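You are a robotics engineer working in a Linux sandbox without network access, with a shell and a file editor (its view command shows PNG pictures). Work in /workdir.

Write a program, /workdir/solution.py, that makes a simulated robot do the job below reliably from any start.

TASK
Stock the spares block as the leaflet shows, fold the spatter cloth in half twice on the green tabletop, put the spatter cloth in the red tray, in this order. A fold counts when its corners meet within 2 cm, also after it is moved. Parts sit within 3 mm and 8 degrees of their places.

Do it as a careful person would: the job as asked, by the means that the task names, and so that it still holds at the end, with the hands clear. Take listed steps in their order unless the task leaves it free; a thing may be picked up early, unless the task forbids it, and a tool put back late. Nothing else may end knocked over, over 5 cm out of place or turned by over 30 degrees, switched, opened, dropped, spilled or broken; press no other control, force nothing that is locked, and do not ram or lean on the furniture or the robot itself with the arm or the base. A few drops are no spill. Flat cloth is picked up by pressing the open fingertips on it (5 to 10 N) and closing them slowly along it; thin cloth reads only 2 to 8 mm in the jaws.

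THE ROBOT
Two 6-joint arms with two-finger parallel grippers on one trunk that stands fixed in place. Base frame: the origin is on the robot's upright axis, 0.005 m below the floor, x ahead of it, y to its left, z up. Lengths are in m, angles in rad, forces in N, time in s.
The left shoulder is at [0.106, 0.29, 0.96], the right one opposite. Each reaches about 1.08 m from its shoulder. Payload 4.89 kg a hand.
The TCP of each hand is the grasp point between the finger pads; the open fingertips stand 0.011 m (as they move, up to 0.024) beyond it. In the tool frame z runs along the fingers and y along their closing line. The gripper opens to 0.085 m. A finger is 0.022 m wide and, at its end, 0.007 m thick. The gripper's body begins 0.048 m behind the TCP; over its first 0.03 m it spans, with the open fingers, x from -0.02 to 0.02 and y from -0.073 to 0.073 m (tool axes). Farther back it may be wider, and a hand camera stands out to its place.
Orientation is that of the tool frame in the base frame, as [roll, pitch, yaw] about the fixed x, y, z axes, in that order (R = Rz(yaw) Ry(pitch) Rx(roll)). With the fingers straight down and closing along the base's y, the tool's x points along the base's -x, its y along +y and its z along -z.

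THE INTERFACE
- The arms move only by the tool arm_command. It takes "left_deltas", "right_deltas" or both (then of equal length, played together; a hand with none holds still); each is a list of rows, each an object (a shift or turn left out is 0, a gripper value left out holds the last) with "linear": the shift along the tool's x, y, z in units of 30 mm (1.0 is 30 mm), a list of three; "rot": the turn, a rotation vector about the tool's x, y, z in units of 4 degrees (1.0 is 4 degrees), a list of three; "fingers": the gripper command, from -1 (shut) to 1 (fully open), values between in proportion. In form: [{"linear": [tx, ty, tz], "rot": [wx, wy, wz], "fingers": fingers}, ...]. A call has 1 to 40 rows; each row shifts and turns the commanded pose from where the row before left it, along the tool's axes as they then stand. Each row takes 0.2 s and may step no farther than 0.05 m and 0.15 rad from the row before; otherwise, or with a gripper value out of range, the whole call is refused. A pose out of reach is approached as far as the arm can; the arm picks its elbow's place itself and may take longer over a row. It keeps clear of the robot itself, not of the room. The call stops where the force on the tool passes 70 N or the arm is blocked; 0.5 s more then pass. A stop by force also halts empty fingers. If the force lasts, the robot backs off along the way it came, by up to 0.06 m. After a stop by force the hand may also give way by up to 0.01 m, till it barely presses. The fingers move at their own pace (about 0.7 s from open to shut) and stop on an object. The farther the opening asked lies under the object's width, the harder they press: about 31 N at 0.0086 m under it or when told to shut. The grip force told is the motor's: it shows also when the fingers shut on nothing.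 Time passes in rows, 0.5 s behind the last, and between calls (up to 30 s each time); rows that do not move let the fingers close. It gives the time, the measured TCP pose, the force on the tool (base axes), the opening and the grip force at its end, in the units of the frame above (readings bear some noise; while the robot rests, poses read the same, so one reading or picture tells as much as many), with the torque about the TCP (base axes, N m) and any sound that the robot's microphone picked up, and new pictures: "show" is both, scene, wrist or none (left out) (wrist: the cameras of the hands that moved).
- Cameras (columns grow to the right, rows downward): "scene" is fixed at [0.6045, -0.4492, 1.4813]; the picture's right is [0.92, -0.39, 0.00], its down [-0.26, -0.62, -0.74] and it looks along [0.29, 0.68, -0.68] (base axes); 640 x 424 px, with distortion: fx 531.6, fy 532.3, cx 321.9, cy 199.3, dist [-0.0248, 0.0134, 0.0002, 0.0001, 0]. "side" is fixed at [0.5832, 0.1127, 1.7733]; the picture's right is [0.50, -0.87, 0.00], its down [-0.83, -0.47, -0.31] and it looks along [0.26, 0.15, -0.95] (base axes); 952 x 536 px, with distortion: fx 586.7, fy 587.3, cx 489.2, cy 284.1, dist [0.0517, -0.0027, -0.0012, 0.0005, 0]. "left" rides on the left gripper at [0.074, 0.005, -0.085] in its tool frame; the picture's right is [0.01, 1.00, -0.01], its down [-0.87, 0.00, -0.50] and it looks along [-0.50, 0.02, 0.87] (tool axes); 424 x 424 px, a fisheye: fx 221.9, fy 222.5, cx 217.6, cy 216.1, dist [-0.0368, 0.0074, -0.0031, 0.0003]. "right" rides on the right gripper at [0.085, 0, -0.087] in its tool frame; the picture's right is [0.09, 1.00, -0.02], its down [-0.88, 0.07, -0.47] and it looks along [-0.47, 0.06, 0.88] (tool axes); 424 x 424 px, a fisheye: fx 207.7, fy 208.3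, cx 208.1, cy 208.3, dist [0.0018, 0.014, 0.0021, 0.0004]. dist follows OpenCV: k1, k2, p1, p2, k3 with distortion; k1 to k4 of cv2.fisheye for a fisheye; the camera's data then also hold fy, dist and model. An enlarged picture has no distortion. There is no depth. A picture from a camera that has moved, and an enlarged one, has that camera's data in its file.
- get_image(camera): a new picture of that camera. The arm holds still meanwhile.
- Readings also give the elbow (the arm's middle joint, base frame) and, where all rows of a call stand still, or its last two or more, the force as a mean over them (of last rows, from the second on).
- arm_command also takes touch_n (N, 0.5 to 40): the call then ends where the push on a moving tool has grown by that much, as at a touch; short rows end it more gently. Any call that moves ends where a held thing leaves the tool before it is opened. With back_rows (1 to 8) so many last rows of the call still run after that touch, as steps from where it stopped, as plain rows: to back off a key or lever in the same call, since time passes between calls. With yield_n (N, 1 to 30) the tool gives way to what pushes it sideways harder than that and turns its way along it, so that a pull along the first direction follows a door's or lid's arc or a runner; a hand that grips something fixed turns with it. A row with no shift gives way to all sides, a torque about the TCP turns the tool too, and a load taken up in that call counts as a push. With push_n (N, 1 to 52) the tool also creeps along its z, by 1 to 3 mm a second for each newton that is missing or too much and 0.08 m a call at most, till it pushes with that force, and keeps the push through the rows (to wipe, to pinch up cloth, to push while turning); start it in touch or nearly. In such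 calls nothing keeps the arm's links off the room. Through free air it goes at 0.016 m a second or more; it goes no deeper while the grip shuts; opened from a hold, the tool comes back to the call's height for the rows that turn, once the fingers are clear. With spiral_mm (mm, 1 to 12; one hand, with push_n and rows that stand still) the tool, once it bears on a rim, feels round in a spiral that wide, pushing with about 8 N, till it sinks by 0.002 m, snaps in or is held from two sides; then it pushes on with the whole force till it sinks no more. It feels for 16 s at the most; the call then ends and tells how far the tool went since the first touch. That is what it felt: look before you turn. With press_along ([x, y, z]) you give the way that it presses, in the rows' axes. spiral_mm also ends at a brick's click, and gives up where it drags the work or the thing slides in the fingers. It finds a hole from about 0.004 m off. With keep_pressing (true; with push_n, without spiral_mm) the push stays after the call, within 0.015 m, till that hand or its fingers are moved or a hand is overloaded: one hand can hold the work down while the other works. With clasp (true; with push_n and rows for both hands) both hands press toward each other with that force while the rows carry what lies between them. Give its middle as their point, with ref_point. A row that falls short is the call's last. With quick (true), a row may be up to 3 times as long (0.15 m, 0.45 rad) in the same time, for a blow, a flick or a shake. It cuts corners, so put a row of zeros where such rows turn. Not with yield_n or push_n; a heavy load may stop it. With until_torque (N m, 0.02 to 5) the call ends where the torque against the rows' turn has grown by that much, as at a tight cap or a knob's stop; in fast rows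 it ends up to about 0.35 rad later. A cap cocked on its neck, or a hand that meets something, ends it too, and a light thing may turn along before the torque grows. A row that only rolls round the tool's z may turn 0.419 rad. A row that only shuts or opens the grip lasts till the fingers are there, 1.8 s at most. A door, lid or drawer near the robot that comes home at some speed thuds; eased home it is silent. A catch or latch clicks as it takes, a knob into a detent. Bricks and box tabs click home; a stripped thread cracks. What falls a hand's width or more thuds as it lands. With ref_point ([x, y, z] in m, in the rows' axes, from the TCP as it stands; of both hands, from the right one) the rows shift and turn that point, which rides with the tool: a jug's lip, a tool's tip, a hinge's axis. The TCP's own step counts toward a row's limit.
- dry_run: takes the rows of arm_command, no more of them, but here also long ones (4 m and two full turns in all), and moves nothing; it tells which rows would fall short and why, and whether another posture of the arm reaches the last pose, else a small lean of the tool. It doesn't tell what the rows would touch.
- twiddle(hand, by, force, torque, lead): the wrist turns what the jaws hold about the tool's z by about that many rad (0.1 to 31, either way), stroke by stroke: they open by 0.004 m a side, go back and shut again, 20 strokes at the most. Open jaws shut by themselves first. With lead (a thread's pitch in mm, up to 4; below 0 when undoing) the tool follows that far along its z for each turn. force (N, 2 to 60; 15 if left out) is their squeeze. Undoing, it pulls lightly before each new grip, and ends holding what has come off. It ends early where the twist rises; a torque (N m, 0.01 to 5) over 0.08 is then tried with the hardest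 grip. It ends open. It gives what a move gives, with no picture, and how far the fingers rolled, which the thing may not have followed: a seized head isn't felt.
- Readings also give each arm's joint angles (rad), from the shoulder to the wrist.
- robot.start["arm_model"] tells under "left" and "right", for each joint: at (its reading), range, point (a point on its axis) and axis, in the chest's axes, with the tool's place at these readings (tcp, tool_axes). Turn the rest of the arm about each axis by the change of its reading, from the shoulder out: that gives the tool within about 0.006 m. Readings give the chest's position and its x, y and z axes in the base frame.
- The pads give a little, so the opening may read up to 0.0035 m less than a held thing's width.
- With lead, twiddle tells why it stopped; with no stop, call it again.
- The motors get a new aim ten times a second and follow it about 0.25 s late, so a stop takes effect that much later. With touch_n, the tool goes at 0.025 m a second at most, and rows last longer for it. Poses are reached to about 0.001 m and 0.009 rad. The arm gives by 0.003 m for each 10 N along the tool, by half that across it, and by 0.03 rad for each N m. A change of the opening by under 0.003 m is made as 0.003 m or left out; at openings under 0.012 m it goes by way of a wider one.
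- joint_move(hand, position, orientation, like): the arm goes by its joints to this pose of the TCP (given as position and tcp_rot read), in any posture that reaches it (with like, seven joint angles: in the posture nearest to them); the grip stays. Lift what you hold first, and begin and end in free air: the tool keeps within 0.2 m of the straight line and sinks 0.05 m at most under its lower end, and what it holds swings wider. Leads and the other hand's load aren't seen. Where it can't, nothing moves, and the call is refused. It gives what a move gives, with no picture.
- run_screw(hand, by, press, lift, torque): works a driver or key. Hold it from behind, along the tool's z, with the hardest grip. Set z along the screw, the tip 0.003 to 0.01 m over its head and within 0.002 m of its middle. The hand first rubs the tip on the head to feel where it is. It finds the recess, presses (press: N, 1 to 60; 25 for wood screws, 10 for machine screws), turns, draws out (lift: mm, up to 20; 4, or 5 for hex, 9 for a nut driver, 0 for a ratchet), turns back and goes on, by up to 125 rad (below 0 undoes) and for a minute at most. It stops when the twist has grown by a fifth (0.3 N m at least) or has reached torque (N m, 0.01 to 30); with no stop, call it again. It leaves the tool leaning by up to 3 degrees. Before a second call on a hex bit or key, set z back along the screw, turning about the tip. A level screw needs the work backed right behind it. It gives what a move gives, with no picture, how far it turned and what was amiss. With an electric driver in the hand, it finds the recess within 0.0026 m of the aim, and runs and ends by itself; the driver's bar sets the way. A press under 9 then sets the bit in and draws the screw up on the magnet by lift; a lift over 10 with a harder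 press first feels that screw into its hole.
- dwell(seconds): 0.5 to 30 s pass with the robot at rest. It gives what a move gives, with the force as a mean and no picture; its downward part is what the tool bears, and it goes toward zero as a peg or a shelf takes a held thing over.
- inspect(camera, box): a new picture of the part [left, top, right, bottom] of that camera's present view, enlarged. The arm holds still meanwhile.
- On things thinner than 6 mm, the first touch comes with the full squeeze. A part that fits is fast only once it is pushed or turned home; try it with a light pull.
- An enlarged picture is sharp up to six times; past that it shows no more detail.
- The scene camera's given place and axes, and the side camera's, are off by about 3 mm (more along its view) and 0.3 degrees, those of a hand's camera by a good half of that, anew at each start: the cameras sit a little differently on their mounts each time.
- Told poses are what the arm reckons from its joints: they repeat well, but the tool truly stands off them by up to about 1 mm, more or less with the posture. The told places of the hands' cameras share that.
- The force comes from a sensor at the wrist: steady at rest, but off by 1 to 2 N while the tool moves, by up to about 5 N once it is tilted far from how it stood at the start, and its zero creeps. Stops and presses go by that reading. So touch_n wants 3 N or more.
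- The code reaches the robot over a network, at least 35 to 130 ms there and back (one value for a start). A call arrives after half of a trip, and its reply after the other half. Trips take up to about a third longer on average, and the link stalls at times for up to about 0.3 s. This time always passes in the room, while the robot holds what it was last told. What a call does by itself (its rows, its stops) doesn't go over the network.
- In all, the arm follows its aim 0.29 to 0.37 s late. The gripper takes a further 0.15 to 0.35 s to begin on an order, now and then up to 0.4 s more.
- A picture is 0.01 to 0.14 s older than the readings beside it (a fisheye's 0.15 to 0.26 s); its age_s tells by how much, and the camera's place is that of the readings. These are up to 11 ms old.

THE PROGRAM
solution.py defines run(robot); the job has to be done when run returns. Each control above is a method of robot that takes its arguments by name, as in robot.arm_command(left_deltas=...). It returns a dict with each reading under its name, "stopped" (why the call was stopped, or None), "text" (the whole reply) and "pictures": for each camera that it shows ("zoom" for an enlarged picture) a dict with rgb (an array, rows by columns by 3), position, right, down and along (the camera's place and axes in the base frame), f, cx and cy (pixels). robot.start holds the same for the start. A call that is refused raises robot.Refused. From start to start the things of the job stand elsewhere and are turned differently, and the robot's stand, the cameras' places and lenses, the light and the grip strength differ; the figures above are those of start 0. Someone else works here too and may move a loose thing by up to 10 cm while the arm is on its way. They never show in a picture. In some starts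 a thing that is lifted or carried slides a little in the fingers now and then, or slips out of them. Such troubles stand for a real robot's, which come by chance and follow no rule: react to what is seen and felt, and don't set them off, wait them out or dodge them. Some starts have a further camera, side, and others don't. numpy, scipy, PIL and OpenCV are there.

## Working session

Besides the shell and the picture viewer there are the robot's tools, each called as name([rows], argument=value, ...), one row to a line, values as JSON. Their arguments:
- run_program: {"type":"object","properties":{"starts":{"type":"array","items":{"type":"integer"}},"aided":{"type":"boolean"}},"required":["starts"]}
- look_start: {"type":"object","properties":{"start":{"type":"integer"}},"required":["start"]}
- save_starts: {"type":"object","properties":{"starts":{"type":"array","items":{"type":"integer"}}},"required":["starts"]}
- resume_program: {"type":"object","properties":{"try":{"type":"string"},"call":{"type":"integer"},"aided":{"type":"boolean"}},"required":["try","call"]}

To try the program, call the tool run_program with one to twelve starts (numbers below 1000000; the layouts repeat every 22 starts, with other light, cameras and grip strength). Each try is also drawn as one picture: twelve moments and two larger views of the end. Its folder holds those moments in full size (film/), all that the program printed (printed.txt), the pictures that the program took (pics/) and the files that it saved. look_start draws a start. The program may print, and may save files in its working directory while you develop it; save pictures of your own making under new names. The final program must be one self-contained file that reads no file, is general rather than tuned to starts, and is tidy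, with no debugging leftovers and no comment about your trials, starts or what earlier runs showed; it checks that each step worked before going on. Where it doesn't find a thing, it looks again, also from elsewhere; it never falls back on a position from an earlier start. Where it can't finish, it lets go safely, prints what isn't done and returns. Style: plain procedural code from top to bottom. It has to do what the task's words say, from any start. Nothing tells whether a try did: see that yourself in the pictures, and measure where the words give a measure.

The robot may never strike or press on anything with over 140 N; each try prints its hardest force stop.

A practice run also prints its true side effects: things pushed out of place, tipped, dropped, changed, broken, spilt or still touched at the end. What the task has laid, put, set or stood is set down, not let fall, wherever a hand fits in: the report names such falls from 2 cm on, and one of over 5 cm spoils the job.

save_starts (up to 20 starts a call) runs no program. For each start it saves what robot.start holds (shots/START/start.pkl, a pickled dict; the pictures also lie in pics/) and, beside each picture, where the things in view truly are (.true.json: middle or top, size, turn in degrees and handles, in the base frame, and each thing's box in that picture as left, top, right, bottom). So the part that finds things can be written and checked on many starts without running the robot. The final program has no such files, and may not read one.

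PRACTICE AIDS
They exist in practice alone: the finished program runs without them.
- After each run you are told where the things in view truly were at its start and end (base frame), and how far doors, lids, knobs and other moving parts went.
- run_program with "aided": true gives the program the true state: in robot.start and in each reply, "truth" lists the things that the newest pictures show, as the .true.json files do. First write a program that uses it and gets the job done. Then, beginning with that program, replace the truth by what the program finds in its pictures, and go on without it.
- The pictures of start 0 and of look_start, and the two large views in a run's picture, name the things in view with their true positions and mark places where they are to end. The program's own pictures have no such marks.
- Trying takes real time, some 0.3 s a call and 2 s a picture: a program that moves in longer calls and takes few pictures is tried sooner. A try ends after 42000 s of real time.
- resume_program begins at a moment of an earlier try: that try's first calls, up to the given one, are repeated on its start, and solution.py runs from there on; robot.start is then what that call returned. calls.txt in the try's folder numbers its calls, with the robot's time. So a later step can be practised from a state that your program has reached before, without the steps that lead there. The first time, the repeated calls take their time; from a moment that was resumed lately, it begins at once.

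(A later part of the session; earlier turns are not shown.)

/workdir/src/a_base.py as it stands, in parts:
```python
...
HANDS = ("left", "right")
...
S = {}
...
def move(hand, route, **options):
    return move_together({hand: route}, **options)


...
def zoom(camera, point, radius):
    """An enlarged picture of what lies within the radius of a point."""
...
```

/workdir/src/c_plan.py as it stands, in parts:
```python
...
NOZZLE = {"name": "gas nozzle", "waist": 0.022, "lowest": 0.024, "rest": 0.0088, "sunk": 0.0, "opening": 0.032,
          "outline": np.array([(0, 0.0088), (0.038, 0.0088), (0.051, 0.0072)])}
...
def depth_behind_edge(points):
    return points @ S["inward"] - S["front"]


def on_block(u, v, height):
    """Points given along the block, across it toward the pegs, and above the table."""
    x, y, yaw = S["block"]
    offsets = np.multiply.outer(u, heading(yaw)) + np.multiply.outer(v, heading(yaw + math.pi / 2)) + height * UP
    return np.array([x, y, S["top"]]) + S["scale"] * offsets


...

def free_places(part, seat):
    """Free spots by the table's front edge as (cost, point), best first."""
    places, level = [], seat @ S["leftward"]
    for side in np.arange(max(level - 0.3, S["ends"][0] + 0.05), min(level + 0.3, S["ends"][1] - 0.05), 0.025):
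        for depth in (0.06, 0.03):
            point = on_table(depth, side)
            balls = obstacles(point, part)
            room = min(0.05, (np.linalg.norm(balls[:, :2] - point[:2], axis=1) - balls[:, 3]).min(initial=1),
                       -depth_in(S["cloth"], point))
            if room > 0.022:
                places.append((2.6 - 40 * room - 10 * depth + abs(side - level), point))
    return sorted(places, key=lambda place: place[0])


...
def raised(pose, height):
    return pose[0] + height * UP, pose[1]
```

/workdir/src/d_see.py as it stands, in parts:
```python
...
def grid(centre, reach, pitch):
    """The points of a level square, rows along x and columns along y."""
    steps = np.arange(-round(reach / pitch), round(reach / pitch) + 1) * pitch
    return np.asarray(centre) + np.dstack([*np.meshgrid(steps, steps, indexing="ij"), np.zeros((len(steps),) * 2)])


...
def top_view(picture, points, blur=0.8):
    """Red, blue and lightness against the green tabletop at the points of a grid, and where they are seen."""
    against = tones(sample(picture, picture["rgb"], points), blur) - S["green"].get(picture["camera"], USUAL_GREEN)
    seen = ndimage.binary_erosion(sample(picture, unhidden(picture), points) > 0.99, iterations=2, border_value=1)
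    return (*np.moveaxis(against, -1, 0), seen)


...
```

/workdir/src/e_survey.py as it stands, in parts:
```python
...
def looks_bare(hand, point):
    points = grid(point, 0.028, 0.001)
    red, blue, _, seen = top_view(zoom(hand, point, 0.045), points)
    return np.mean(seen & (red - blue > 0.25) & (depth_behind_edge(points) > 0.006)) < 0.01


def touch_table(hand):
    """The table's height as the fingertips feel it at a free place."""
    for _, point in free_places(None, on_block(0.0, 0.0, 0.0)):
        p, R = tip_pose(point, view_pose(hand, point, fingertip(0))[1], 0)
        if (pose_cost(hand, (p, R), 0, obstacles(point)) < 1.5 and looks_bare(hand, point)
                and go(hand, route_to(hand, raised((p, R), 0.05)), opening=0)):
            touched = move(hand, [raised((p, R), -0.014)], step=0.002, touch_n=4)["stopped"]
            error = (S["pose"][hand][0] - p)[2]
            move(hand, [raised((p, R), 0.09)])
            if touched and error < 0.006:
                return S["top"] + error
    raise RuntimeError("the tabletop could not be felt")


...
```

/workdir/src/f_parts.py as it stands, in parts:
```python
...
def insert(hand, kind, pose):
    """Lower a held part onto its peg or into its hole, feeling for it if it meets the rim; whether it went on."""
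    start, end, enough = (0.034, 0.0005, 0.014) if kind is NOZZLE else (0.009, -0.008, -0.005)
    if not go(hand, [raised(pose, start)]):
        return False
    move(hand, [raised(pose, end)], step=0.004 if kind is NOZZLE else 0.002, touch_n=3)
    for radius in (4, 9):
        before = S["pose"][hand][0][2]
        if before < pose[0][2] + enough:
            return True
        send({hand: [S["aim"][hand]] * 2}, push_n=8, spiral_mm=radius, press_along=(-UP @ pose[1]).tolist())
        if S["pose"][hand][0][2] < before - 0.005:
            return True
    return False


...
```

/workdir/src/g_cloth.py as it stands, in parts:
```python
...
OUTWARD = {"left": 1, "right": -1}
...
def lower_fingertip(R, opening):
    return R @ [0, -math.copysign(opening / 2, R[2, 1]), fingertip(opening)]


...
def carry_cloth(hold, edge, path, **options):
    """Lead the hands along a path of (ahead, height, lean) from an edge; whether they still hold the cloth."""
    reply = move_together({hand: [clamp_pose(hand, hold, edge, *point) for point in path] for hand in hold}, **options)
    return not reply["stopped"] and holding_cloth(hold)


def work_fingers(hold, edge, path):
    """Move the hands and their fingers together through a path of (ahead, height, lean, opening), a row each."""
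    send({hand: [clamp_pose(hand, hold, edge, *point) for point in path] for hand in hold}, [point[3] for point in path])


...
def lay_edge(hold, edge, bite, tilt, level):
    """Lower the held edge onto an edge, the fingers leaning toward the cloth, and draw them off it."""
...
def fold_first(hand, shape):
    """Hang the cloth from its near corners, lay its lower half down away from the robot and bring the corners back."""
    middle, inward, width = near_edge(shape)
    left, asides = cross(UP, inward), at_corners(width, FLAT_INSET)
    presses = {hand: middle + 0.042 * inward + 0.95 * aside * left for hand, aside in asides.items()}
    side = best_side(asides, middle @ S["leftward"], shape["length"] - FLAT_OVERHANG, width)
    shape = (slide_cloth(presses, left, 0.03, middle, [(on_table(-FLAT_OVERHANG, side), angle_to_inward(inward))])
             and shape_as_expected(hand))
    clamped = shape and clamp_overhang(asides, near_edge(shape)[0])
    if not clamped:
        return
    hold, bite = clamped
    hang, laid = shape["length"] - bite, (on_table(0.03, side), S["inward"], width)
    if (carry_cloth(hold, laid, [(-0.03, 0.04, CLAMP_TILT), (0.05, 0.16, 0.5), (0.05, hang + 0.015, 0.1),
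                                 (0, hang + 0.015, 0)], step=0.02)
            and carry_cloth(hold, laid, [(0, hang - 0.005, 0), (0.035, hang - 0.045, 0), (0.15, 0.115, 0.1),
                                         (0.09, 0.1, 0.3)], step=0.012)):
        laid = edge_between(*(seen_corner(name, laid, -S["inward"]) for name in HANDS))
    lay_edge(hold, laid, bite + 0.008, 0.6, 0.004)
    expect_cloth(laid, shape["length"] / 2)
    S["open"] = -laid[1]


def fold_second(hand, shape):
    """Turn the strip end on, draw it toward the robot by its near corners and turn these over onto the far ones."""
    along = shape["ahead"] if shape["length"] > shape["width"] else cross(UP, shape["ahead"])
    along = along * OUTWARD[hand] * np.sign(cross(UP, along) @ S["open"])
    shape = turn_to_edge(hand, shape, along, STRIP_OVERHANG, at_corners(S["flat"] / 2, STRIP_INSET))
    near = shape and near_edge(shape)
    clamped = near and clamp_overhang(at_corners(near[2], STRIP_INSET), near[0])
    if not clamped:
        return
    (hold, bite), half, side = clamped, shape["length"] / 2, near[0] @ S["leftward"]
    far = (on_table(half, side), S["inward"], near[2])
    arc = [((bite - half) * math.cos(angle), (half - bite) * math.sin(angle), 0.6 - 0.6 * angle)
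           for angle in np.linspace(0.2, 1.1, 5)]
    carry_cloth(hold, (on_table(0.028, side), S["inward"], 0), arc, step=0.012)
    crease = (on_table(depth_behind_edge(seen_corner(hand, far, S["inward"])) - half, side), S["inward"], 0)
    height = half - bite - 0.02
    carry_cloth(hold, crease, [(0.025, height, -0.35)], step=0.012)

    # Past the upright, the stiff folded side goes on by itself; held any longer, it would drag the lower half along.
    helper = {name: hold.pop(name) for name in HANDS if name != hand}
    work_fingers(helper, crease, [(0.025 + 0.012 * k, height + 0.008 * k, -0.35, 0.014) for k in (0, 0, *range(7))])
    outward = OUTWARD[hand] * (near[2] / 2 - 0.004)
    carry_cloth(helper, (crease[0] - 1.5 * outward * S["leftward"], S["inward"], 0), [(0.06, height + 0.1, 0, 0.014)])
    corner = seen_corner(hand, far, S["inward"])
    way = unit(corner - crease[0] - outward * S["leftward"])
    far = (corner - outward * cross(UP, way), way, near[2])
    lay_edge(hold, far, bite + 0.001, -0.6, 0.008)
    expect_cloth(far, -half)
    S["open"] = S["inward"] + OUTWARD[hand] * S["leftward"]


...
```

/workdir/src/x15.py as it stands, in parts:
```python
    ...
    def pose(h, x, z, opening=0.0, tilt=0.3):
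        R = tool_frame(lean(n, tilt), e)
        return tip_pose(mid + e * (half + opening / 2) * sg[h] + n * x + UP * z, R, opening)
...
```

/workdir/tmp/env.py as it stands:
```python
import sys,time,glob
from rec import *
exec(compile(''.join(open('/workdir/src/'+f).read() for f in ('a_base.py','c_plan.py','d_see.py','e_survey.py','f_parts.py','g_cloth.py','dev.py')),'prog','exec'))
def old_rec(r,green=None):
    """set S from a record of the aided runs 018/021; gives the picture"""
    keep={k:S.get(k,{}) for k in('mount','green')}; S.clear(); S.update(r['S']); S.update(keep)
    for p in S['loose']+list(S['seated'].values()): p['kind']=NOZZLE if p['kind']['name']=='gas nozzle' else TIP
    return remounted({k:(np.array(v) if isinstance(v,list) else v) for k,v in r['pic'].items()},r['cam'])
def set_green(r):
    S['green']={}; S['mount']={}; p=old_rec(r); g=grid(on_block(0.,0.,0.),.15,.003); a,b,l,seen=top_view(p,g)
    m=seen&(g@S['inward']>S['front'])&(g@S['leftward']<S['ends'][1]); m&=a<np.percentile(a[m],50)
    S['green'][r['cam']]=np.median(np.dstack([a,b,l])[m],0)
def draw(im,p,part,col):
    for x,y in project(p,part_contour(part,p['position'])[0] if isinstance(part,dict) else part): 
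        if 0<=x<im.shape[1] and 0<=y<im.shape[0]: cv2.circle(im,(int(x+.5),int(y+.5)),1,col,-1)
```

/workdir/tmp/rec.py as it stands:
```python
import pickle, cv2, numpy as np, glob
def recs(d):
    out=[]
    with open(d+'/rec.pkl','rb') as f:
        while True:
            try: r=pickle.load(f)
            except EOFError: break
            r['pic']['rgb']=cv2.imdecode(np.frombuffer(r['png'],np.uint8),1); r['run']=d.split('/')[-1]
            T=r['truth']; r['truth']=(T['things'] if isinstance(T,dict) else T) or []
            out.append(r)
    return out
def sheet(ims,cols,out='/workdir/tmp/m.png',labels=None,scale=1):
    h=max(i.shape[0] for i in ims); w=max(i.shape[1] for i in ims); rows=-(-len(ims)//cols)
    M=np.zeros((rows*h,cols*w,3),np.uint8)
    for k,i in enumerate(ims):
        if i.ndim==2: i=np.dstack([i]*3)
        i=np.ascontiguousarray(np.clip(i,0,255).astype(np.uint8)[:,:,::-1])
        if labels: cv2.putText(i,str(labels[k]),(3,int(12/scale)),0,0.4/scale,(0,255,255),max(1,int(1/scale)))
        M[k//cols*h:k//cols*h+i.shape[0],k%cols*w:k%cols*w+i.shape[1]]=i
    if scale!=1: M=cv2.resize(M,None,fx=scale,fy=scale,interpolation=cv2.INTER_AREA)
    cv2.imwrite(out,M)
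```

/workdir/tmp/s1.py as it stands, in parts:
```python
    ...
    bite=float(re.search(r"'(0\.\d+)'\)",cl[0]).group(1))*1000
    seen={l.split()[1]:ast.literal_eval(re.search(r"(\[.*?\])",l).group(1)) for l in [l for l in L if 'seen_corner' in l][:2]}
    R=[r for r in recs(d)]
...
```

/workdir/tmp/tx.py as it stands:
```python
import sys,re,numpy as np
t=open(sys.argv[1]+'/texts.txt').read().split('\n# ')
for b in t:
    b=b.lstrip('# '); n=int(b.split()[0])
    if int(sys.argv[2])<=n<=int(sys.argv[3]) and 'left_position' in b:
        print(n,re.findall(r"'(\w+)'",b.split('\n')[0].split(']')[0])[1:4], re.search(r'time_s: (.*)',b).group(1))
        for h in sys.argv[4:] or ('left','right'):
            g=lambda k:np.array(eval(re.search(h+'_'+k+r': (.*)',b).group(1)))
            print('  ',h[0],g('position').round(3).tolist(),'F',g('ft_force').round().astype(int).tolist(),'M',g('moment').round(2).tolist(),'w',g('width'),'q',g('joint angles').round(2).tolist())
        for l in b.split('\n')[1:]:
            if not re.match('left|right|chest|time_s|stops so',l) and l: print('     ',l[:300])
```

```bash
cd /workdir/tmp; cat > s2.py <<'EOF'
# fold 1 release stats
exec(open('/workdir/tmp/env.py').read())
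import re,ast
for d in sys.argv[1:]:
    L=open(d+'/log.txt').read().splitlines()
    cl=[l for l in L if ' clamp ' in l and 'None' not in l]
    if not cl: continue
    bite=float(re.search(r"'(0\.\d+)'\)",cl[0]).group(1))*1000
    R=[r for r in recs(d)]
    P_=[r for r in R if "fold_first" in r["tags"] and "peek" in r["tags"]]
    E=next(r for r in R if r["n"]>P_[-1]["n"] and "see_cloth" in r["tags"])
    B=next(r for r in R if "fold_first" in r["tags"] and "see_cloth" in r["tags"])
    def C(r,key="own_corners"):
        S.update(P_[-1]["S"]); c=np.array([t for t in r["truth"] if t["name"]=="spatter cloth"][0][key]); return np.c_[depth_behind_edge(c),c@S["leftward"],c[:,2]-S["top"]]*1000
    b,e=C(P_[-1]),C(E); fl=C(B); Ls=(np.linalg.norm(fl[0]-fl[3]),np.linalg.norm(fl[1]-fl[2]))
    o=d[-12:]+f' b{bite:.0f}'
    for (h,top,bot),Lh in zip((("left",0,3),("right",1,2)),Ls):
        q,Rr=S["pose"][h]; t=q+lower_fingertip(Rr,0); tt=np.array([depth_behind_edge(t),t@S["leftward"],t[2]-S["top"]])*1000
        sg=np.array([1,OUTWARD[h]]); f=lambda v:"%3d,%3d"%tuple(np.round(v[:2]*sg))
        def crease(r):
            O=C(r,"corners"); O=O[O[:,0]>100]; return O[np.argmax(O[:,1]*OUTWARD[h]),0]
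        o+=f" |{h[0]} t{math.atan2(Rr[:,2]@S['inward'],-Rr[2,2]):.2f} z{tt[2]:.0f} cz{b[top][2]:.0f} bot {b[bot][0]:.0f} cr {crease(P_[-1])-b[bot][0]-Lh/2:3.0f} {crease(E)-e[bot][0]-Lh/2:3.0f} tip {tt[0]-b[bot][0]:.0f} end-tip {e[top][0]-tt[0]:.0f} E {f(e[top]-e[bot])}"
    print(o)
EOF
python s2.py ../runs/0{48,53,61}_*
```

```text
048_start108 b17 |l t0.60 z9 cz19 bot 44 cr -10  -9 tip 20 end-tip -20 E   0,  8 |r t0.59 z10 cz27 bot 35 cr  -6  -5 tip 23 end-tip -28 E  -5,  2
048_start112 b17 |l t0.59 z10 cz26 bot 51 cr  -6  -6 tip 22 end-tip -24 E  -2,  6 |r t0.59 z10 cz26 bot 36 cr  -4  -6 tip 27 end-tip -25 E   1,  8
048_start115 b13 |l t0.53 z11 cz28 bot 49 cr  -8  -6 tip 20 end-tip -21 E   1,  8 |r t0.54 z11 cz19 bot 42 cr  -7  -6 tip 21 end-tip -24 E  -3, -1
048_start125 b10 |l t0.56 z13 cz26 bot 48 cr  -8  -8 tip 20 end-tip -25 E  -6,  1 |r t0.57 z11 cz18 bot 49 cr  -4  -4 tip 22 end-tip -25 E  -3,  6
/048_start89 b18 |l t0.60 z10 cz24 bot 54 cr  -5  -6 tip 23 end-tip -22 E  -2, 13 |r t0.60 z10 cz29 bot 38 cr -15 -15 tip 39 end-tip -52 E -13, -1
/048_start94 b17 |l t0.60 z10 cz22 bot 49 cr  -5  -5 tip 21 end-tip -23 E  -2, 10 |r t0.60 z10 cz29 bot 37 cr -15 -13 tip 39 end-tip -49 E -10, -1
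053_start130 b18 |l t0.60 z11 cz22 bot 40 cr  -9  -8 tip 25 end-tip -21 E   5,  7 |r t0.60 z9 cz25 bot 36 cr  -4  -4 tip 32 end-tip -27 E   5,  7
053_start133 b17 |l t0.59 z10 cz24 bot 56 cr  -8  -7 tip 17 end-tip -22 E  -4,  7 |r t0.59 z10 cz33 bot 47 cr  -5  -5 tip 23 end-tip -29 E  -5, -3
053_start134 b12 |l t0.59 z10 cz24 bot 48 cr  -7  -7 tip 18 end-tip -21 E  -4,  6 |r t0.60 z10 cz27 bot 51 cr  -9  -7 tip 21 end-tip -28 E  -7,  3
053_start135 b17 |l t0.61 z14 cz25 bot 46 cr  -5  -8 tip 29 end-tip -35 E   3,  9 |r t0.60 z11 cz23 bot 44 cr -13  -8 tip 24 end-tip -28 E  -3,  0
053_start137 b12 |l t0.55 z10 cz24 bot 36 cr  -3  -1 tip 26 end-tip -14 E  11,  8 |r t0.55 z10 cz16 bot 36 cr  -6  -6 tip 25 end-tip -16 E   8,  3
053_start139 b18 |l t0.60 z10 cz26 bot 56 cr  -9  -8 tip 19 end-tip -22 E  -3,  8 |r t0.60 z11 cz27 bot 32 cr -11 -11 tip 41 end-tip -53 E -12,  1
053_start141 b13 |l t0.59 z10 cz26 bot 37 cr  -4  -5 tip 22 end-tip -25 E  -5, 10 |r t0.60 z10 cz26 bot 41 cr  -7  -7 tip 22 end-tip -28 E  -6,  2
061_start152 b13 |l t0.60 z10 cz23 bot 40 cr  -8  -8 tip 17 end-tip -23 E  -6,  2 |r t0.60 z10 cz28 bot 35 cr  -6  -5 tip 22 end-tip -30 E  -7,  6
061_start153 b14 |l t0.59 z10 cz21 bot 35 cr  -1  -1 tip 27 end-tip -15 E  12,  2 |r t0.59 z10 cz22 bot 24 cr   1   2 tip 30 end-tip -16 E  14,  9
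061_start154 b18 |l t0.60 z10 cz25 bot 42 cr  -3  -2 tip 30 end-tip -19 E  11,  9 |r t0.59 z10 cz26 bot 28 cr  -4  -4 tip 32 end-tip -25 E   6,  3
061_start155 b17 |l t0.60 z10 cz25 bot 40 cr  -4  -2 tip 27 end-tip -17 E   9,  8 |r t0.59 z11 cz26 bot 31 cr  -4  -4 tip 30 end-tip -24 E   6,  3
061_start157 b14 |l t0.59 z11 cz27 bot 36 cr  -7  -6 tip 26 end-tip -21 E   4,  6 |r t0.59 z10 cz24 bot 25 cr  -5  -5 tip 27 end-tip -21 E   7,  6
061_start159 b12 |l t0.53 z11 cz28 bot 53 cr  -3  -1 tip 26 end-tip -13 E  12, 10 |r t0.53 z11 cz17 bot 40 cr  -4  -4 tip 28 end-tip -20 E   7,  2
061_start163 b16 |l t0.59 z10 cz25 bot 40 cr  -4  -3 tip 28 end-tip -20 E   7,  8 |r t0.59 z11 cz21 bot 35 cr  -5  -6 tip 29 end-tip -20 E   7,  6
061_start164 b19 |l t0.59 z10 cz25 bot 40 cr  -4  -3 tip 32 end-tip -23 E   9,  8 |r t0.60 z10 cz28 bot 35 cr  -6  -6 tip 32 end-tip -24 E   8,  9
061_start168 b16 |l t0.60 z12 cz25 bot 33 cr  -6  -6 tip 25 end-tip -25 E   0,  7 |r t0.60 z10 cz31 bot 30 cr -16 -14 tip 36 end-tip -43 E  -6,  2
```

```bash
cd /workdir/tmp; cat r16.py; cat > s3.py <<'EOF'
# pictures of the second fold
exec(open('/workdir/tmp/env.py').read())
import os
W=int(os.environ.get('W',230)); rows=[]
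for d in sys.argv[1:]:
    R=[r for r in recs(d) if "fold_second" in r["tags"] and ("peek" in r["tags"] or "seen_corner" in r["tags"])]
    row=[]
    for r in R[int(os.environ.get('A',0)):]:
        im=cv2.imdecode(np.frombuffer(r["png"],np.uint8),1) if "png" in r else r["pic"]["rgb"]
        im=cv2.resize(im,(W,W)).copy(); cv2.putText(im,d[-3:]+' %d'%r["n"],(3,14),0,.5,(255,255,0),1); row.append(im)
    rows.append(row)
n=max(map(len,rows))
cv2.imwrite('m.png',np.vstack([np.hstack(r+[r[0]*0]*(n-len(r))) for r in rows])[...,::-1])
EOF
W=250 python s3.py ../runs/061_start15[459] ../runs/061_start163
```

```text
from rec import *
import sys,os
R=[r for a in sys.argv[1:] for d in glob.glob(f'/workdir/runs/{a}*') for r in recs(d) if "present_view" not in r["tags"]]
R=R[-int(os.environ.get("LAST",99)):]
if os.environ.get("N"): R=[r for r in R if str(r["n"]) in os.environ["N"].split()]
sheet([cv2.resize(r["pic"]["rgb"],(int(os.environ.get("W",330)),)*2,interpolation=cv2.INTER_AREA) for r in R],int(os.environ.get("C",3)),labels=[f'{r["cam"]} {r["n"]}' for r in R])
```

View /workdir/tmp/m.png

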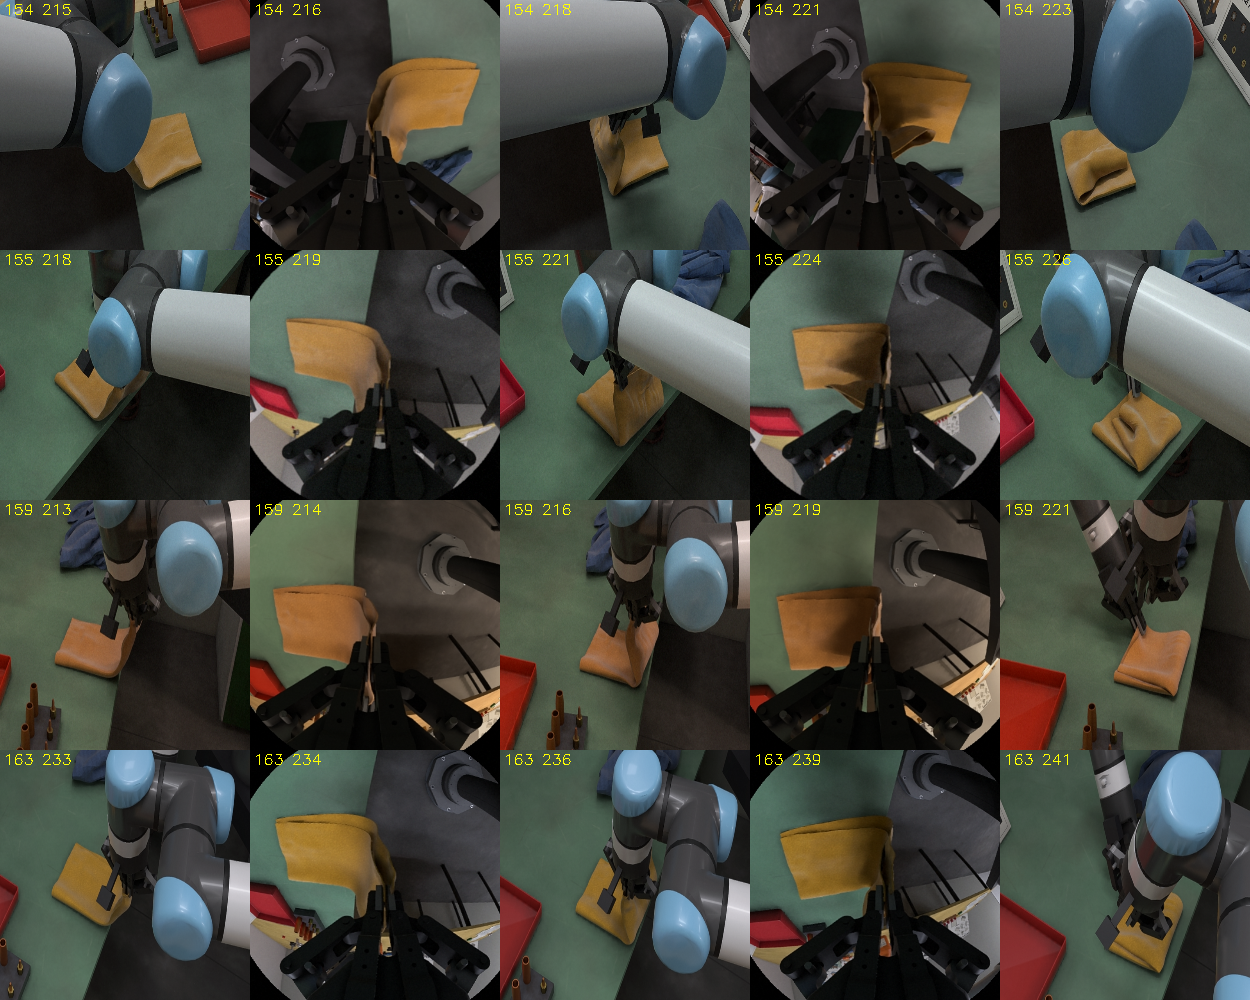

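```bash
cd /workdir/tmp; cat > s4.py <<'EOF'
# fold 2 error budget (depth, outward)
exec(open('/workdir/tmp/env.py').read())
import re,ast
for d in sys.argv[1:]:
    L=open(d+'/log.txt').read().splitlines()
    R=[r for r in recs(d)]
    P_=[r for r in R if "fold_second" in r["tags"] and "peek" in r["tags"]]
    if not P_: continue
    cl=[l for l in L if ' clamp ' in l and 'None' not in l and int(l.split()[0])<P_[-1]["n"]]
    bite=float(re.search(r"'(0\.\d+)'\)",cl[-1]).group(1))*1000
    l=[l for l in L if 'seen_corner' in l][-1]; h=l.split()[1]; seen=np.array(ast.literal_eval(re.search(r"(\[.*?\])",l).group(1)))
    E=next(r for r in R if r["n"]>P_[-1]["n"] and "see_cloth" in r["tags"]); A=[r for r in R if "seen_corner" in r["tags"]][-1]
    def C(r,key="own_corners"):
        S.update(P_[-1]["S"]); c=np.array([t for t in r["truth"] if t["name"]=="spatter cloth"][0][key]); return np.c_[depth_behind_edge(c),c@S["leftward"],c[:,2]-S["top"]]*1000
    Tn,Bn,Tf,Bf=(0,3,1,2) if h=="right" else (1,2,0,3)
    a,b,e=C(A),C(P_[-1]),C(E); q,Rr=S["pose"][h]; t=q+lower_fingertip(Rr,0); tt=np.array([depth_behind_edge(t),t@S["leftward"],t[2]-S["top"]])*1000
    sg=np.array([1,OUTWARD[h]]); f=lambda v:"%3d,%3d"%tuple(np.round(v[:2]*sg))
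    Rh=P_[-2]["S"]["pose"]["left" if h=="right" else "right"][1]
    print(d[-3:]+f' {h[0]} b{bite:.0f} t{math.atan2(Rr[:,2]@S["inward"],-Rr[2,2]):.2f}/{math.atan2(Rh[:,2]@S["inward"],-Rh[2,2]):.2f} rel seen: Tf {f(a[Tf][:2]-seen)} Bf {f(a[Bf][:2]-seen)} moved {f(e[Tf]-a[Tf])} tip {f(tt[:2]-seen)} held Tn {f(b[Tn]-tt)} z{b[Tn][2]-tt[2]:.0f} END Tn {f(e[Tn]-e[Tf])} Bn {f(e[Bn]-e[Tf])}')
EOF
python s4.py ../runs/061_*; python tx.py 061_start153 87 91 right;  python tx.py 061_start153 166 169 right; python tx.py 061_start153 188 191 right; grep -A3 "^# 89 " ../runs/061_start153/texts.txt | cut -c1-400
```

```text
152 r b14 t-0.63/0.07 rel seen: Tf   0,  1 Bf   0, -8 moved   1,  0 tip -21,-20 held Tn  15, 21 z17 END Tn   7, -5 Bn   2, -8
153 r b16 t-0.59/0.07 rel seen: Tf   2,-13 Bf   0,  0 moved   3, -1 tip -21,-23 held Tn  11, 11 z15 END Tn   0, -1 Bn  -4,  8
154 l b13 t-0.61/-0.38 rel seen: Tf   4,-13 Bf  -4, -3 moved   5, -1 tip -20,-20 held Tn  10, 18 z11 END Tn -10,  8 Bn -16, 18
155 r b13 t-0.63/-0.17 rel seen: Tf  -4, -5 Bf  -2, -2 moved   4,  0 tip -21,-21 held Tn  11,  8 z14 END Tn  -1,-12 Bn -11,  1
157 l b17 t-0.52/-0.38 rel seen: Tf  -2, -6 Bf  -3, -3 moved   5, -1 tip -24,-19 held Tn  12, 19 z17 END Tn   0,  9 Bn  -8, 16
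159 r b17 t-0.60/-0.01 rel seen: Tf  -2, -6 Bf   0,  0 moved   3, -1 tip -24,-21 held Tn  13, 12 z17 END Tn  -2,  1 Bn -16, 19
163 r b20 t-0.63/0.02 rel seen: Tf   0, -9 Bf  -2, -3 moved   4,  0 tip -27,-20 held Tn  15, 18 z16 END Tn  -5,  8 Bn -15, 20
164 r b19 t-0.64/-0.03 rel seen: Tf  -2, -7 Bf  -6,  0 moved   5, -2 tip -28,-19 held Tn  14, 12 z16 END Tn  -4,  3 Bn -16, 16
168 r b17 t-0.61/0.01 rel seen: Tf  -3,  0 Bf  -1,-10 moved   1,  0 tip -24,-21 held Tn  13, 23 z15 END Tn   5, -3 Bn  -4, -6
# 89 arm_command ['send', 'insert', 'g', 'seat_part', 'g'] {'right_deltas': 2, 'push_n': 8, 'spiral_mm': 4, 'press_along': [-0.24040393964515885, -0.0014575648398567845, 0.9706718401745383]} 
time_s: 166.6
left_position: [0.4596, 0.4204, 1.1301]
left_tcp_rot: [-3.141, 0.0, -3.14]Traceback (most recent call last):
  File "/workdir/tmp/tx.py", line 2, in <module>
    t=open(sys.argv[1]+'/texts.txt').read().split('\n# ')
      ~~~~^^^^^^^^^^^^^^^^^^^^^^^^^^
FileNotFoundError: [Errno 2] No such file or directory: '061_start153/texts.txt'
Traceback (most recent call last):
  File "/workdir/tmp/tx.py", line 2, in <module>
    t=open(sys.argv[1]+'/texts.txt').read().split('\n# ')
      ~~~~^^^^^^^^^^^^^^^^^^^^^^^^^^
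FileNotFoundError: [Errno 2] No such file or directory: '061_start153/texts.txt'
Traceback (most recent call last):
  File "/workdir/tmp/tx.py", line 2, in <module>
    t=open(sys.argv[1]+'/texts.txt').read().split('\n# ')
      ~~~~^^^^^^^^^^^^^^^^^^^^^^^^^^
FileNotFoundError: [Errno 2] No such file or directory: '061_start153/texts.txt'
```

```bash
cd /workdir/tmp; grep "^#" ../runs/061_start156/texts.txt | tail -7 | cut -c1-150; W=300 C=4 LAST=4 python r16.py 061_start156
```

```text
# 17 inspect ['zoom', 'gather_parts', 'calibrate', 'survey', 'g'] {'camera': 'right', 'box': [143, 96, 311, 263]} 
# 18 inspect ['zoom', 'gather_parts', 'calibrate', 'survey', 'g'] {'camera': 'right', 'box': [66, 24, 242, 198]} 
# 19 inspect ['zoom', 'looks_bare', 'touch_table', 'calibrate', 'survey'] {'camera': 'right', 'box': [168, 41, 218, 88]} 
# 20 inspect ['zoom', 'looks_bare', 'touch_table', 'calibrate', 'survey'] {'camera': 'right', 'box': [158, 32, 208, 79]} 
# 21 inspect ['zoom', 'looks_bare', 'touch_table', 'calibrate', 'survey'] {'camera': 'right', 'box': [178, 49, 228, 97]} 
# 22 inspect ['zoom', 'looks_bare', 'touch_table', 'calibrate', 'survey'] {'camera': 'right', 'box': [208, 78, 257, 125]} 
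# 23 arm_command ['send', 'move_together', 'go_high', 'let_go'] {'right_deltas': 13} 
```

View /workdir/tmp/m.png

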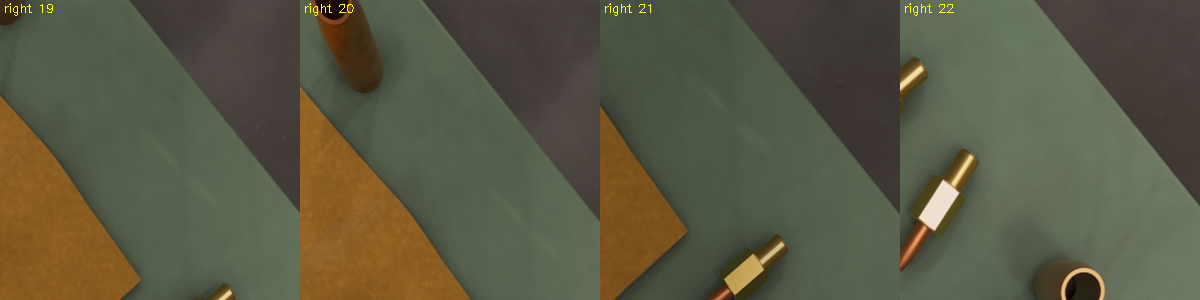

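```bash
cd /workdir/tmp; D=../runs/061_start153; python tx.py $D 86 92 right;  python tx.py $D 166 169 right; python tx.py $D 188 191 right; grep -i "stopped" $D/texts.txt | grep -v "as much as" | cut -c1-330 | head -5; for d in ../runs/0{53,61}_*; do echo -n "${d: -3}:$(grep -c spiral_mm $d/texts.txt) "; done
```

```text
87 ['move_together', 'move', 'go'] 148.9
   r [0.885, -0.124, 0.805] F [0, 0, 0] M [0.01, 0.05, -0.02] w 0.0132 q [0.26, 1.23, 0.0, 0.48, 1.65, 1.8, -1.31]
88 ['move_together', 'move', 'insert'] 150.8
   r [0.885, -0.125, 0.797] F [0, 0, -1] M [-0.03, 0.05, -0.03] w 0.0132 q [0.26, 1.24, 0.0, 0.49, 1.66, 1.8, -1.31]
      stopped in row 7 (right hand): the force on the tool changed by as much as was asked; the commanded pose now lies on the row's line, as far along as the tool got
89 ['insert', 'g', 'seat_part'] 166.6
   r [0.886, -0.124, 0.781] F [1, 1, -1] M [0.0, 0.13, -0.05] w 0.0115 q [0.26, 1.25, 0.0, 0.51, 1.7, 1.81, -1.31]
      the right tool went since the first touch: [0.0012, 0.001, -0.005]
      stopped in row 2 (right hand): the force on the tool passed its limit at 116 N (the readings are from after the stop); the commanded pose is now the measured one
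90 ['set_fingers', 'seat_part', 'g'] 167.2
   r [0.887, -0.123, 0.781] F [-1, 0, 2] M [0.1, 0.05, -0.02] w 0.0208 q [0.26, 1.25, 0.0, 0.52, 1.71, 1.81, -1.31]
      stopped in row 1 (right hand): the force on the tool passed its limit at 70 N (the readings are from after the stop); the commanded pose is now the measured one
91 ['move_together', 'move', 'seat_part'] 168.7
   r [0.886, -0.124, 0.856] F [1, 0, -1] M [0.06, 0.13, -0.06] w 0.0115 q [0.26, 1.2, 0.0, 0.42, 1.57, 1.81, -1.31]
166 ['move_together', 'move', 'go'] 341.7
   r [0.806, -0.164, 0.804] F [0, 0, 0] M [-0.03, 0.0, -0.01] w 0.0132 q [0.24, 0.92, 0.0, 1.13, 2.04, 1.82, -1.6]
167 ['move_together', 'move', 'insert'] 343.6
   r [0.806, -0.163, 0.797] F [0, 0, -1] M [0.02, 0.0, -0.02] w 0.0132 q [0.24, 0.93, 0.0, 1.13, 2.06, 1.82, -1.6]
      stopped in row 7 (right hand): the force on the tool changed by as much as was asked; the commanded pose now lies on the row's line, as far along as the tool got
168 ['insert', 'g', 'seat_part'] 356.2
   r [0.807, -0.16, 0.783] F [0, 0, 0] M [0.0, 0.05, -0.03] w 0.0115 q [0.24, 0.96, 0.0, 1.1, 2.04, 1.82, -1.52]
      the right tool went since the first touch: [0.0005, 0.0039, -0.0037]
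      stopped in row 2 (right hand): the force on the tool passed its limit at 91 N (the readings are from after the stop); the commanded pose is now the measured one
169 ['set_fingers', 'seat_part', 'g'] 357.5
   r [0.807, -0.16, 0.782] F [-1, 1, 3] M [-0.04, 0.01, -0.03] w 0.0208 q [0.24, 0.96, 0.0, 1.11, 2.04, 1.82, -1.52]
188 ['move_together', 'move', 'go'] 402.6
   r [0.768, -0.173, 0.805] F [1, 0, -1] M [0.06, 0.11, -0.04] w 0.0132 q [0.24, 0.83, 0.0, 1.31, 2.14, 1.82, -1.6]
189 ['move_together', 'move', 'insert'] 404.6
   r [0.768, -0.173, 0.796] F [0, 0, 0] M [0.05, 0.22, -0.06] w 0.0132 q [0.23, 0.84, 0.0, 1.31, 2.15, 1.81, -1.6]
      stopped in row 7 (right hand): the force on the tool changed by as much as was asked; the commanded pose now lies on the row's line, as far along as the tool got
190 ['insert', 'g', 'seat_part'] 417.6
   r [0.763, -0.168, 0.782] F [1, 0, -1] M [0.06, 0.09, -0.03] w 0.0132 q [0.24, 0.86, 0.0, 1.32, 2.17, 1.81, -1.56]
      the right tool went since the first touch: [-0.0042, 0.0056, -0.0034]
      stopped in row 2 (right hand): the force on the tool passed its limit at 70 N (the readings are from after the stop); the commanded pose is now the measured one
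191 ['set_fingers', 'seat_part', 'g'] 418.9
   r [0.763, -0.168, 0.781] F [1, 0, -1] M [-0.08, 0.09, -0.04] w 0.022 q [0.24, 0.86, 0.0, 1.32, 2.17, 1.81, -1.56]
stopped in row 2 (right hand): the force on the tool passed its limit at 116 N (the readings are from after the stop); the commanded pose is now the measured one
stopped in row 1 (right hand): the force on the tool passed its limit at 70 N (the readings are from after the stop); the commanded pose is now the measured one
stopped in row 2 (right hand): it sank and bears again, or is held from two sides; the commanded pose is now the measured one
stopped in row 2 (right hand): the force on the tool passed its limit at 91 N (the readings are from after the stop); the commanded pose is now the measured one
stopped in row 2 (right hand): the force on the tool passed its limit at 70 N (the readings are from after the stop); the commanded pose is now the measured one
130:2 133:1 134:2 135:0 137:2 139:1 141:1 146:0 152:2 153:4 154:1 155:2 156:0 157:2 159:0 163:1 164:1 168:0 
```

```bash
cd /workdir/tmp; cat > s5.py <<'EOF'
import sys,re
for d in sys.argv[1:]:
    t=open(d+'/texts.txt').read().split('\n# ')
    o=''
    for i,b in enumerate(t):
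        if 'spiral_mm' in b.split('\n')[0]:
            h='right' if 'right_deltas' in b else 'left'
            g=lambda b,k:re.search(k+r': (.*)',b).group(1)
            w=re.search(r'first touch: (.*)',b)
            o+=f" w{float(g(t[i-1],h+'_width'))*1000:.1f} {[round(v*1000,1) for v in eval(w.group(1))] if w else None} {float(g(b,'time_s'))-float(g(t[i-1],'time_s')):.0f}s;".replace(', ',',')
    if o: print(d[-3:],o)
EOF
python s5.py ../runs/0{47,48,53,61}_*
```

```text
101  w17.3 [0.8,2.2,-0.6] 8s; w18.4 [-0.2,2.4,-0.1] 6s; w13.9 [-2.2,-0.8,0.1] 6s; w13.9 [-1.2,-0.2,-12.5] 4s;
109  w13.3 [0.4,-3.3,-12.3] 14s;
t93  w16.0 [0.4,-1.0,-0.3] 9s; w16.0 [-1.4,0.5,-0.2] 19s; w16.0 [1.7,0.9,0.0] 6s; w16.0 [-1.5,2.2,0.0] 9s; w13.2 [0.0,0.0,-11.7] 3s;
t97  w13.9 [-0.2,-2.0,0.0] 7s;
108  w15.6 [-5.7,2.7,-3.2] 18s; w12.7 [0.4,1.3,-11.7] 4s; w12.7 [-0.7,-1.6,-1.7] 7s;
115  w13.3 [0.5,-0.4,-2.0] 18s; w13.3 [0.9,0.5,-12.0] 5s;
125  w16.3 [-1.3,-1.1,0.0] 7s; w13.6 [-0.4,-0.1,-11.5] 3s;
t89  w13.9 [0.9,-1.1,-2.6] 10s;
t94  w14.4 [-1.3,-1.1,-1.0] 18s;
130  w15.6 [-1.9,6.1,-3.2] 20s; w12.8 [-0.5,-1.5,-12.0] 5s;
133  w14.0 [2.4,1.3,-12.5] 7s;
134  w17.1 [-0.2,0.8,0.0] 9s; w13.7 [-6.5,-0.6,-0.4] 19s;
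137  w13.3 [-1.2,-0.8,0.0] 7s; w13.3 [-0.1,0.1,0.1] 7s;
139  w14.1 [1.5,-0.2,-14.1] 9s;
141  w12.5 [-0.5,-1.3,0.0] 7s;
152  w12.8 [0.0,-0.2,-1.8] 17s; w12.8 [-2.0,-0.1,-6.1] 6s;
153  w13.2 [1.2,1.0,-5.0] 16s; w13.2 [-0.5,-5.3,-3.4] 16s; w13.2 [0.5,3.9,-3.7] 13s; w13.2 [-4.2,5.6,-3.4] 13s;
154  w13.7 [1.6,-2.0,-2.1] 18s;
155  w14.1 [-1.3,0.5,0.0] 5s; w14.1 [-2.2,-0.3,0.0] 8s;
157  w13.2 [-4.2,0.1,-3.3] 18s; w13.2 [2.4,-0.1,-10.4] 12s;
163  w14.0 [-0.4,0.5,-1.2] 18s;
164  w14.8 [-0.4,-0.9,0.0] 7s;
```

```bash
cd /workdir/tmp; python s2.py ../runs/0{47,48,53,61}_* > s2.txt; python - <<'EOF'
import re,numpy as np
X=[]
for l in open('s2.txt'):
    b=float(re.search(r' b(\d+)',l).group(1))
    for k,p in enumerate(l.split('|')[1:]):
        m=re.search(r't([\d.]+) z.* bot (\d+) .*tip (-?\d+) end-tip (-?\d+) E +(-?\d+), *(-?\d+)',p)
        X.append((b,k,*map(float,m.groups())))
X=np.array(X); ok=(X[:,5]>-34)
A=np.c_[X[ok][:,[0,1,4]],np.ones(ok.sum())]; y=X[ok,6]
c=np.linalg.lstsq(A,y,rcond=None)[0]; print(len(X),ok.sum(),'bite,right,tip,1',c.round(2),'res',(y-A@c).std().round(1))
print(X[~ok]); print('lat',[X[X[:,1]==k,7].mean() for k in(0,1)])
EOF
cat > s6.py <<'EOF'
exec(open('/workdir/tmp/s3.py').read().replace('fold_second','fold_first'))
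EOF
A=1 W=280 python s6.py ../runs/061_start168 ../runs/053_start139 ../runs/061_start163
```

```text
56 51 bite,right,tip,1 [ -0.56  -5.18   1.43 -22.31] res 3.0
[[ 18.     1.     0.6   38.    39.   -52.   -13.    -1.  ]
 [ 17.     1.     0.6   37.    39.   -49.   -10.    -1.  ]
 [ 17.     0.     0.61  46.    29.   -35.     3.     9.  ]
 [ 18.     1.     0.6   32.    41.   -53.   -12.     1.  ]
 [ 16.     1.     0.6   30.    36.   -43.    -6.     2.  ]]
lat [np.float64(7.785714285714286), np.float64(3.0357142857142856)]
```

View /workdir/tmp/m.png

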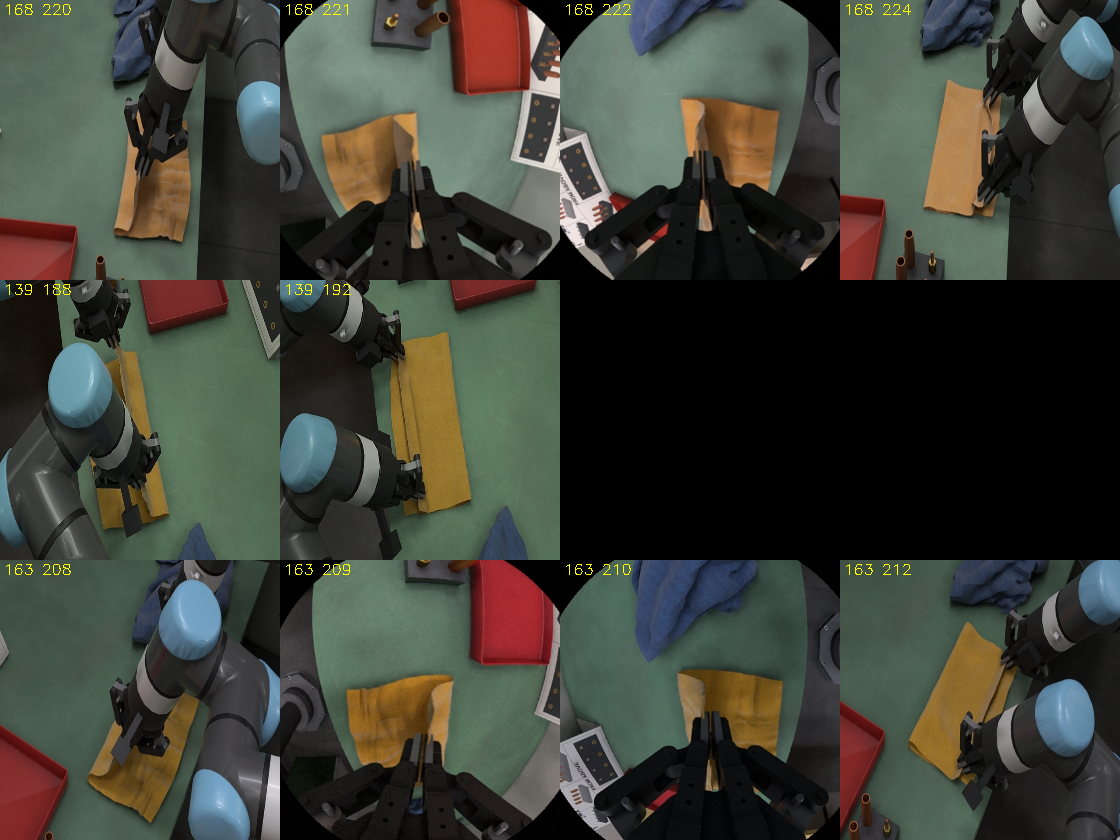

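```bash
cd /workdir; python - <<'EOF'
def sub(f,a,b):
    s=open(f).read(); assert s.count(a)==1,(f,a,s.count(a)); open(f,'w').write(s.replace(a,b))
sub('src/e_survey.py',"""    points = grid(point, 0.028, 0.001)
    red, blue, _, seen = top_view(zoom(hand, point, 0.045), points)
    return np.mean(seen & (red - blue > 0.25) & (depth_behind_edge(points) > 0.006)) < 0.01
""","""    red, blue, _, seen = top_view(zoom(hand, point, 0.045), grid(point, 0.014, 0.001))
    return np.mean(seen & (red - blue > 0.25)) < 0.03
""")
sub('src/e_survey.py',"""    for _, point in free_places(None, on_block(0.0, 0.0, 0.0)):
""","""    block = on_block(0.0, 0.0, 0.0)
    for _, point in free_places(None, block) + free_places(None, block, (0.1, 0.14, 0.18, 0.22)):
""")
sub('src/c_plan.py',"def free_places(part, seat):","def free_places(part, seat, depths=(0.06, 0.03)):")
sub('src/c_plan.py',"        for depth in (0.06, 0.03):","        for depth in depths:")
sub('src/f_parts.py',"""    move(hand, [raised(pose, end)], step=0.004 if kind is NOZZLE else 0.002, touch_n=3)
    for radius in (4, 9):
        before = S["pose"][hand][0][2]
        if before < pose[0][2] + enough:
            return True
""","""    for step, force in ((0.004 if kind is NOZZLE else 0.002, 3), (0.0012, 8)):
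        move(hand, [raised(pose, end)], step=step, touch_n=force)
        if S["pose"][hand][0][2] < pose[0][2] + enough:
            return True
    for radius in (4, 9):
        before = S["pose"][hand][0][2]
""")
sub('src/g_cloth.py',"""    lay_edge(hold, laid, bite + 0.008, 0.6, 0.004)
""","""    # The upper half is laid flush at the end that is clamped for the second fold.
    flush = laid[0] + OUTWARD[hand] * np.clip((width - laid[2]) / 2 - 0.004, 0, 0.006) * S["leftward"]
    lay_edge(hold, (flush, *laid[1:]), 0.0095 + bite / 2, 0.6, 0.004)
""")
sub('src/g_cloth.py',"""    height = half - bite - 0.02
    carry_cloth(hold, crease, [(0.025, height, -0.35)], step=0.012)

    # Past the upright, the stiff folded side goes on by itself; held any longer, it would drag the lower half along.
    helper = {name: hold.pop(name) for name in HANDS if name != hand}
    work_fingers(helper, crease, [(0.025 + 0.012 * k, height + 0.008 * k, -0.35, 0.014) for k in (0, 0, *range(7))])
    outward = OUTWARD[hand] * (near[2] / 2 - 0.004)
    carry_cloth(helper, (crease[0] - 1.5 * outward * S["leftward"], S["inward"], 0), [(0.06, height + 0.1, 0, 0.014)])
""","""    height = half - bite - 0.055
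    carry_cloth(hold, crease, [(0.025, height + 0.035, -0.35), (0.072, height, -0.5)], step=0.012)

    # From here the stiff folded side sinks by itself; held any longer, it would drag the lower half along.
    helper = {name: hold.pop(name) for name in HANDS if name != hand}
    work_fingers(helper, crease, [(0.072 + 0.008 * k, height + 0.008 * k, -0.5, 0.014) for k in (0, 0, *range(7))])
    outward = OUTWARD[hand] * (near[2] / 2 - 0.004)
    carry_cloth(helper, (crease[0] - 1.5 * outward * S["leftward"], S["inward"], 0), [(0.06, 0.2, 0, 0.014)])
""")
EOF
./mk dev2 xf
```

```text
(no output)
```

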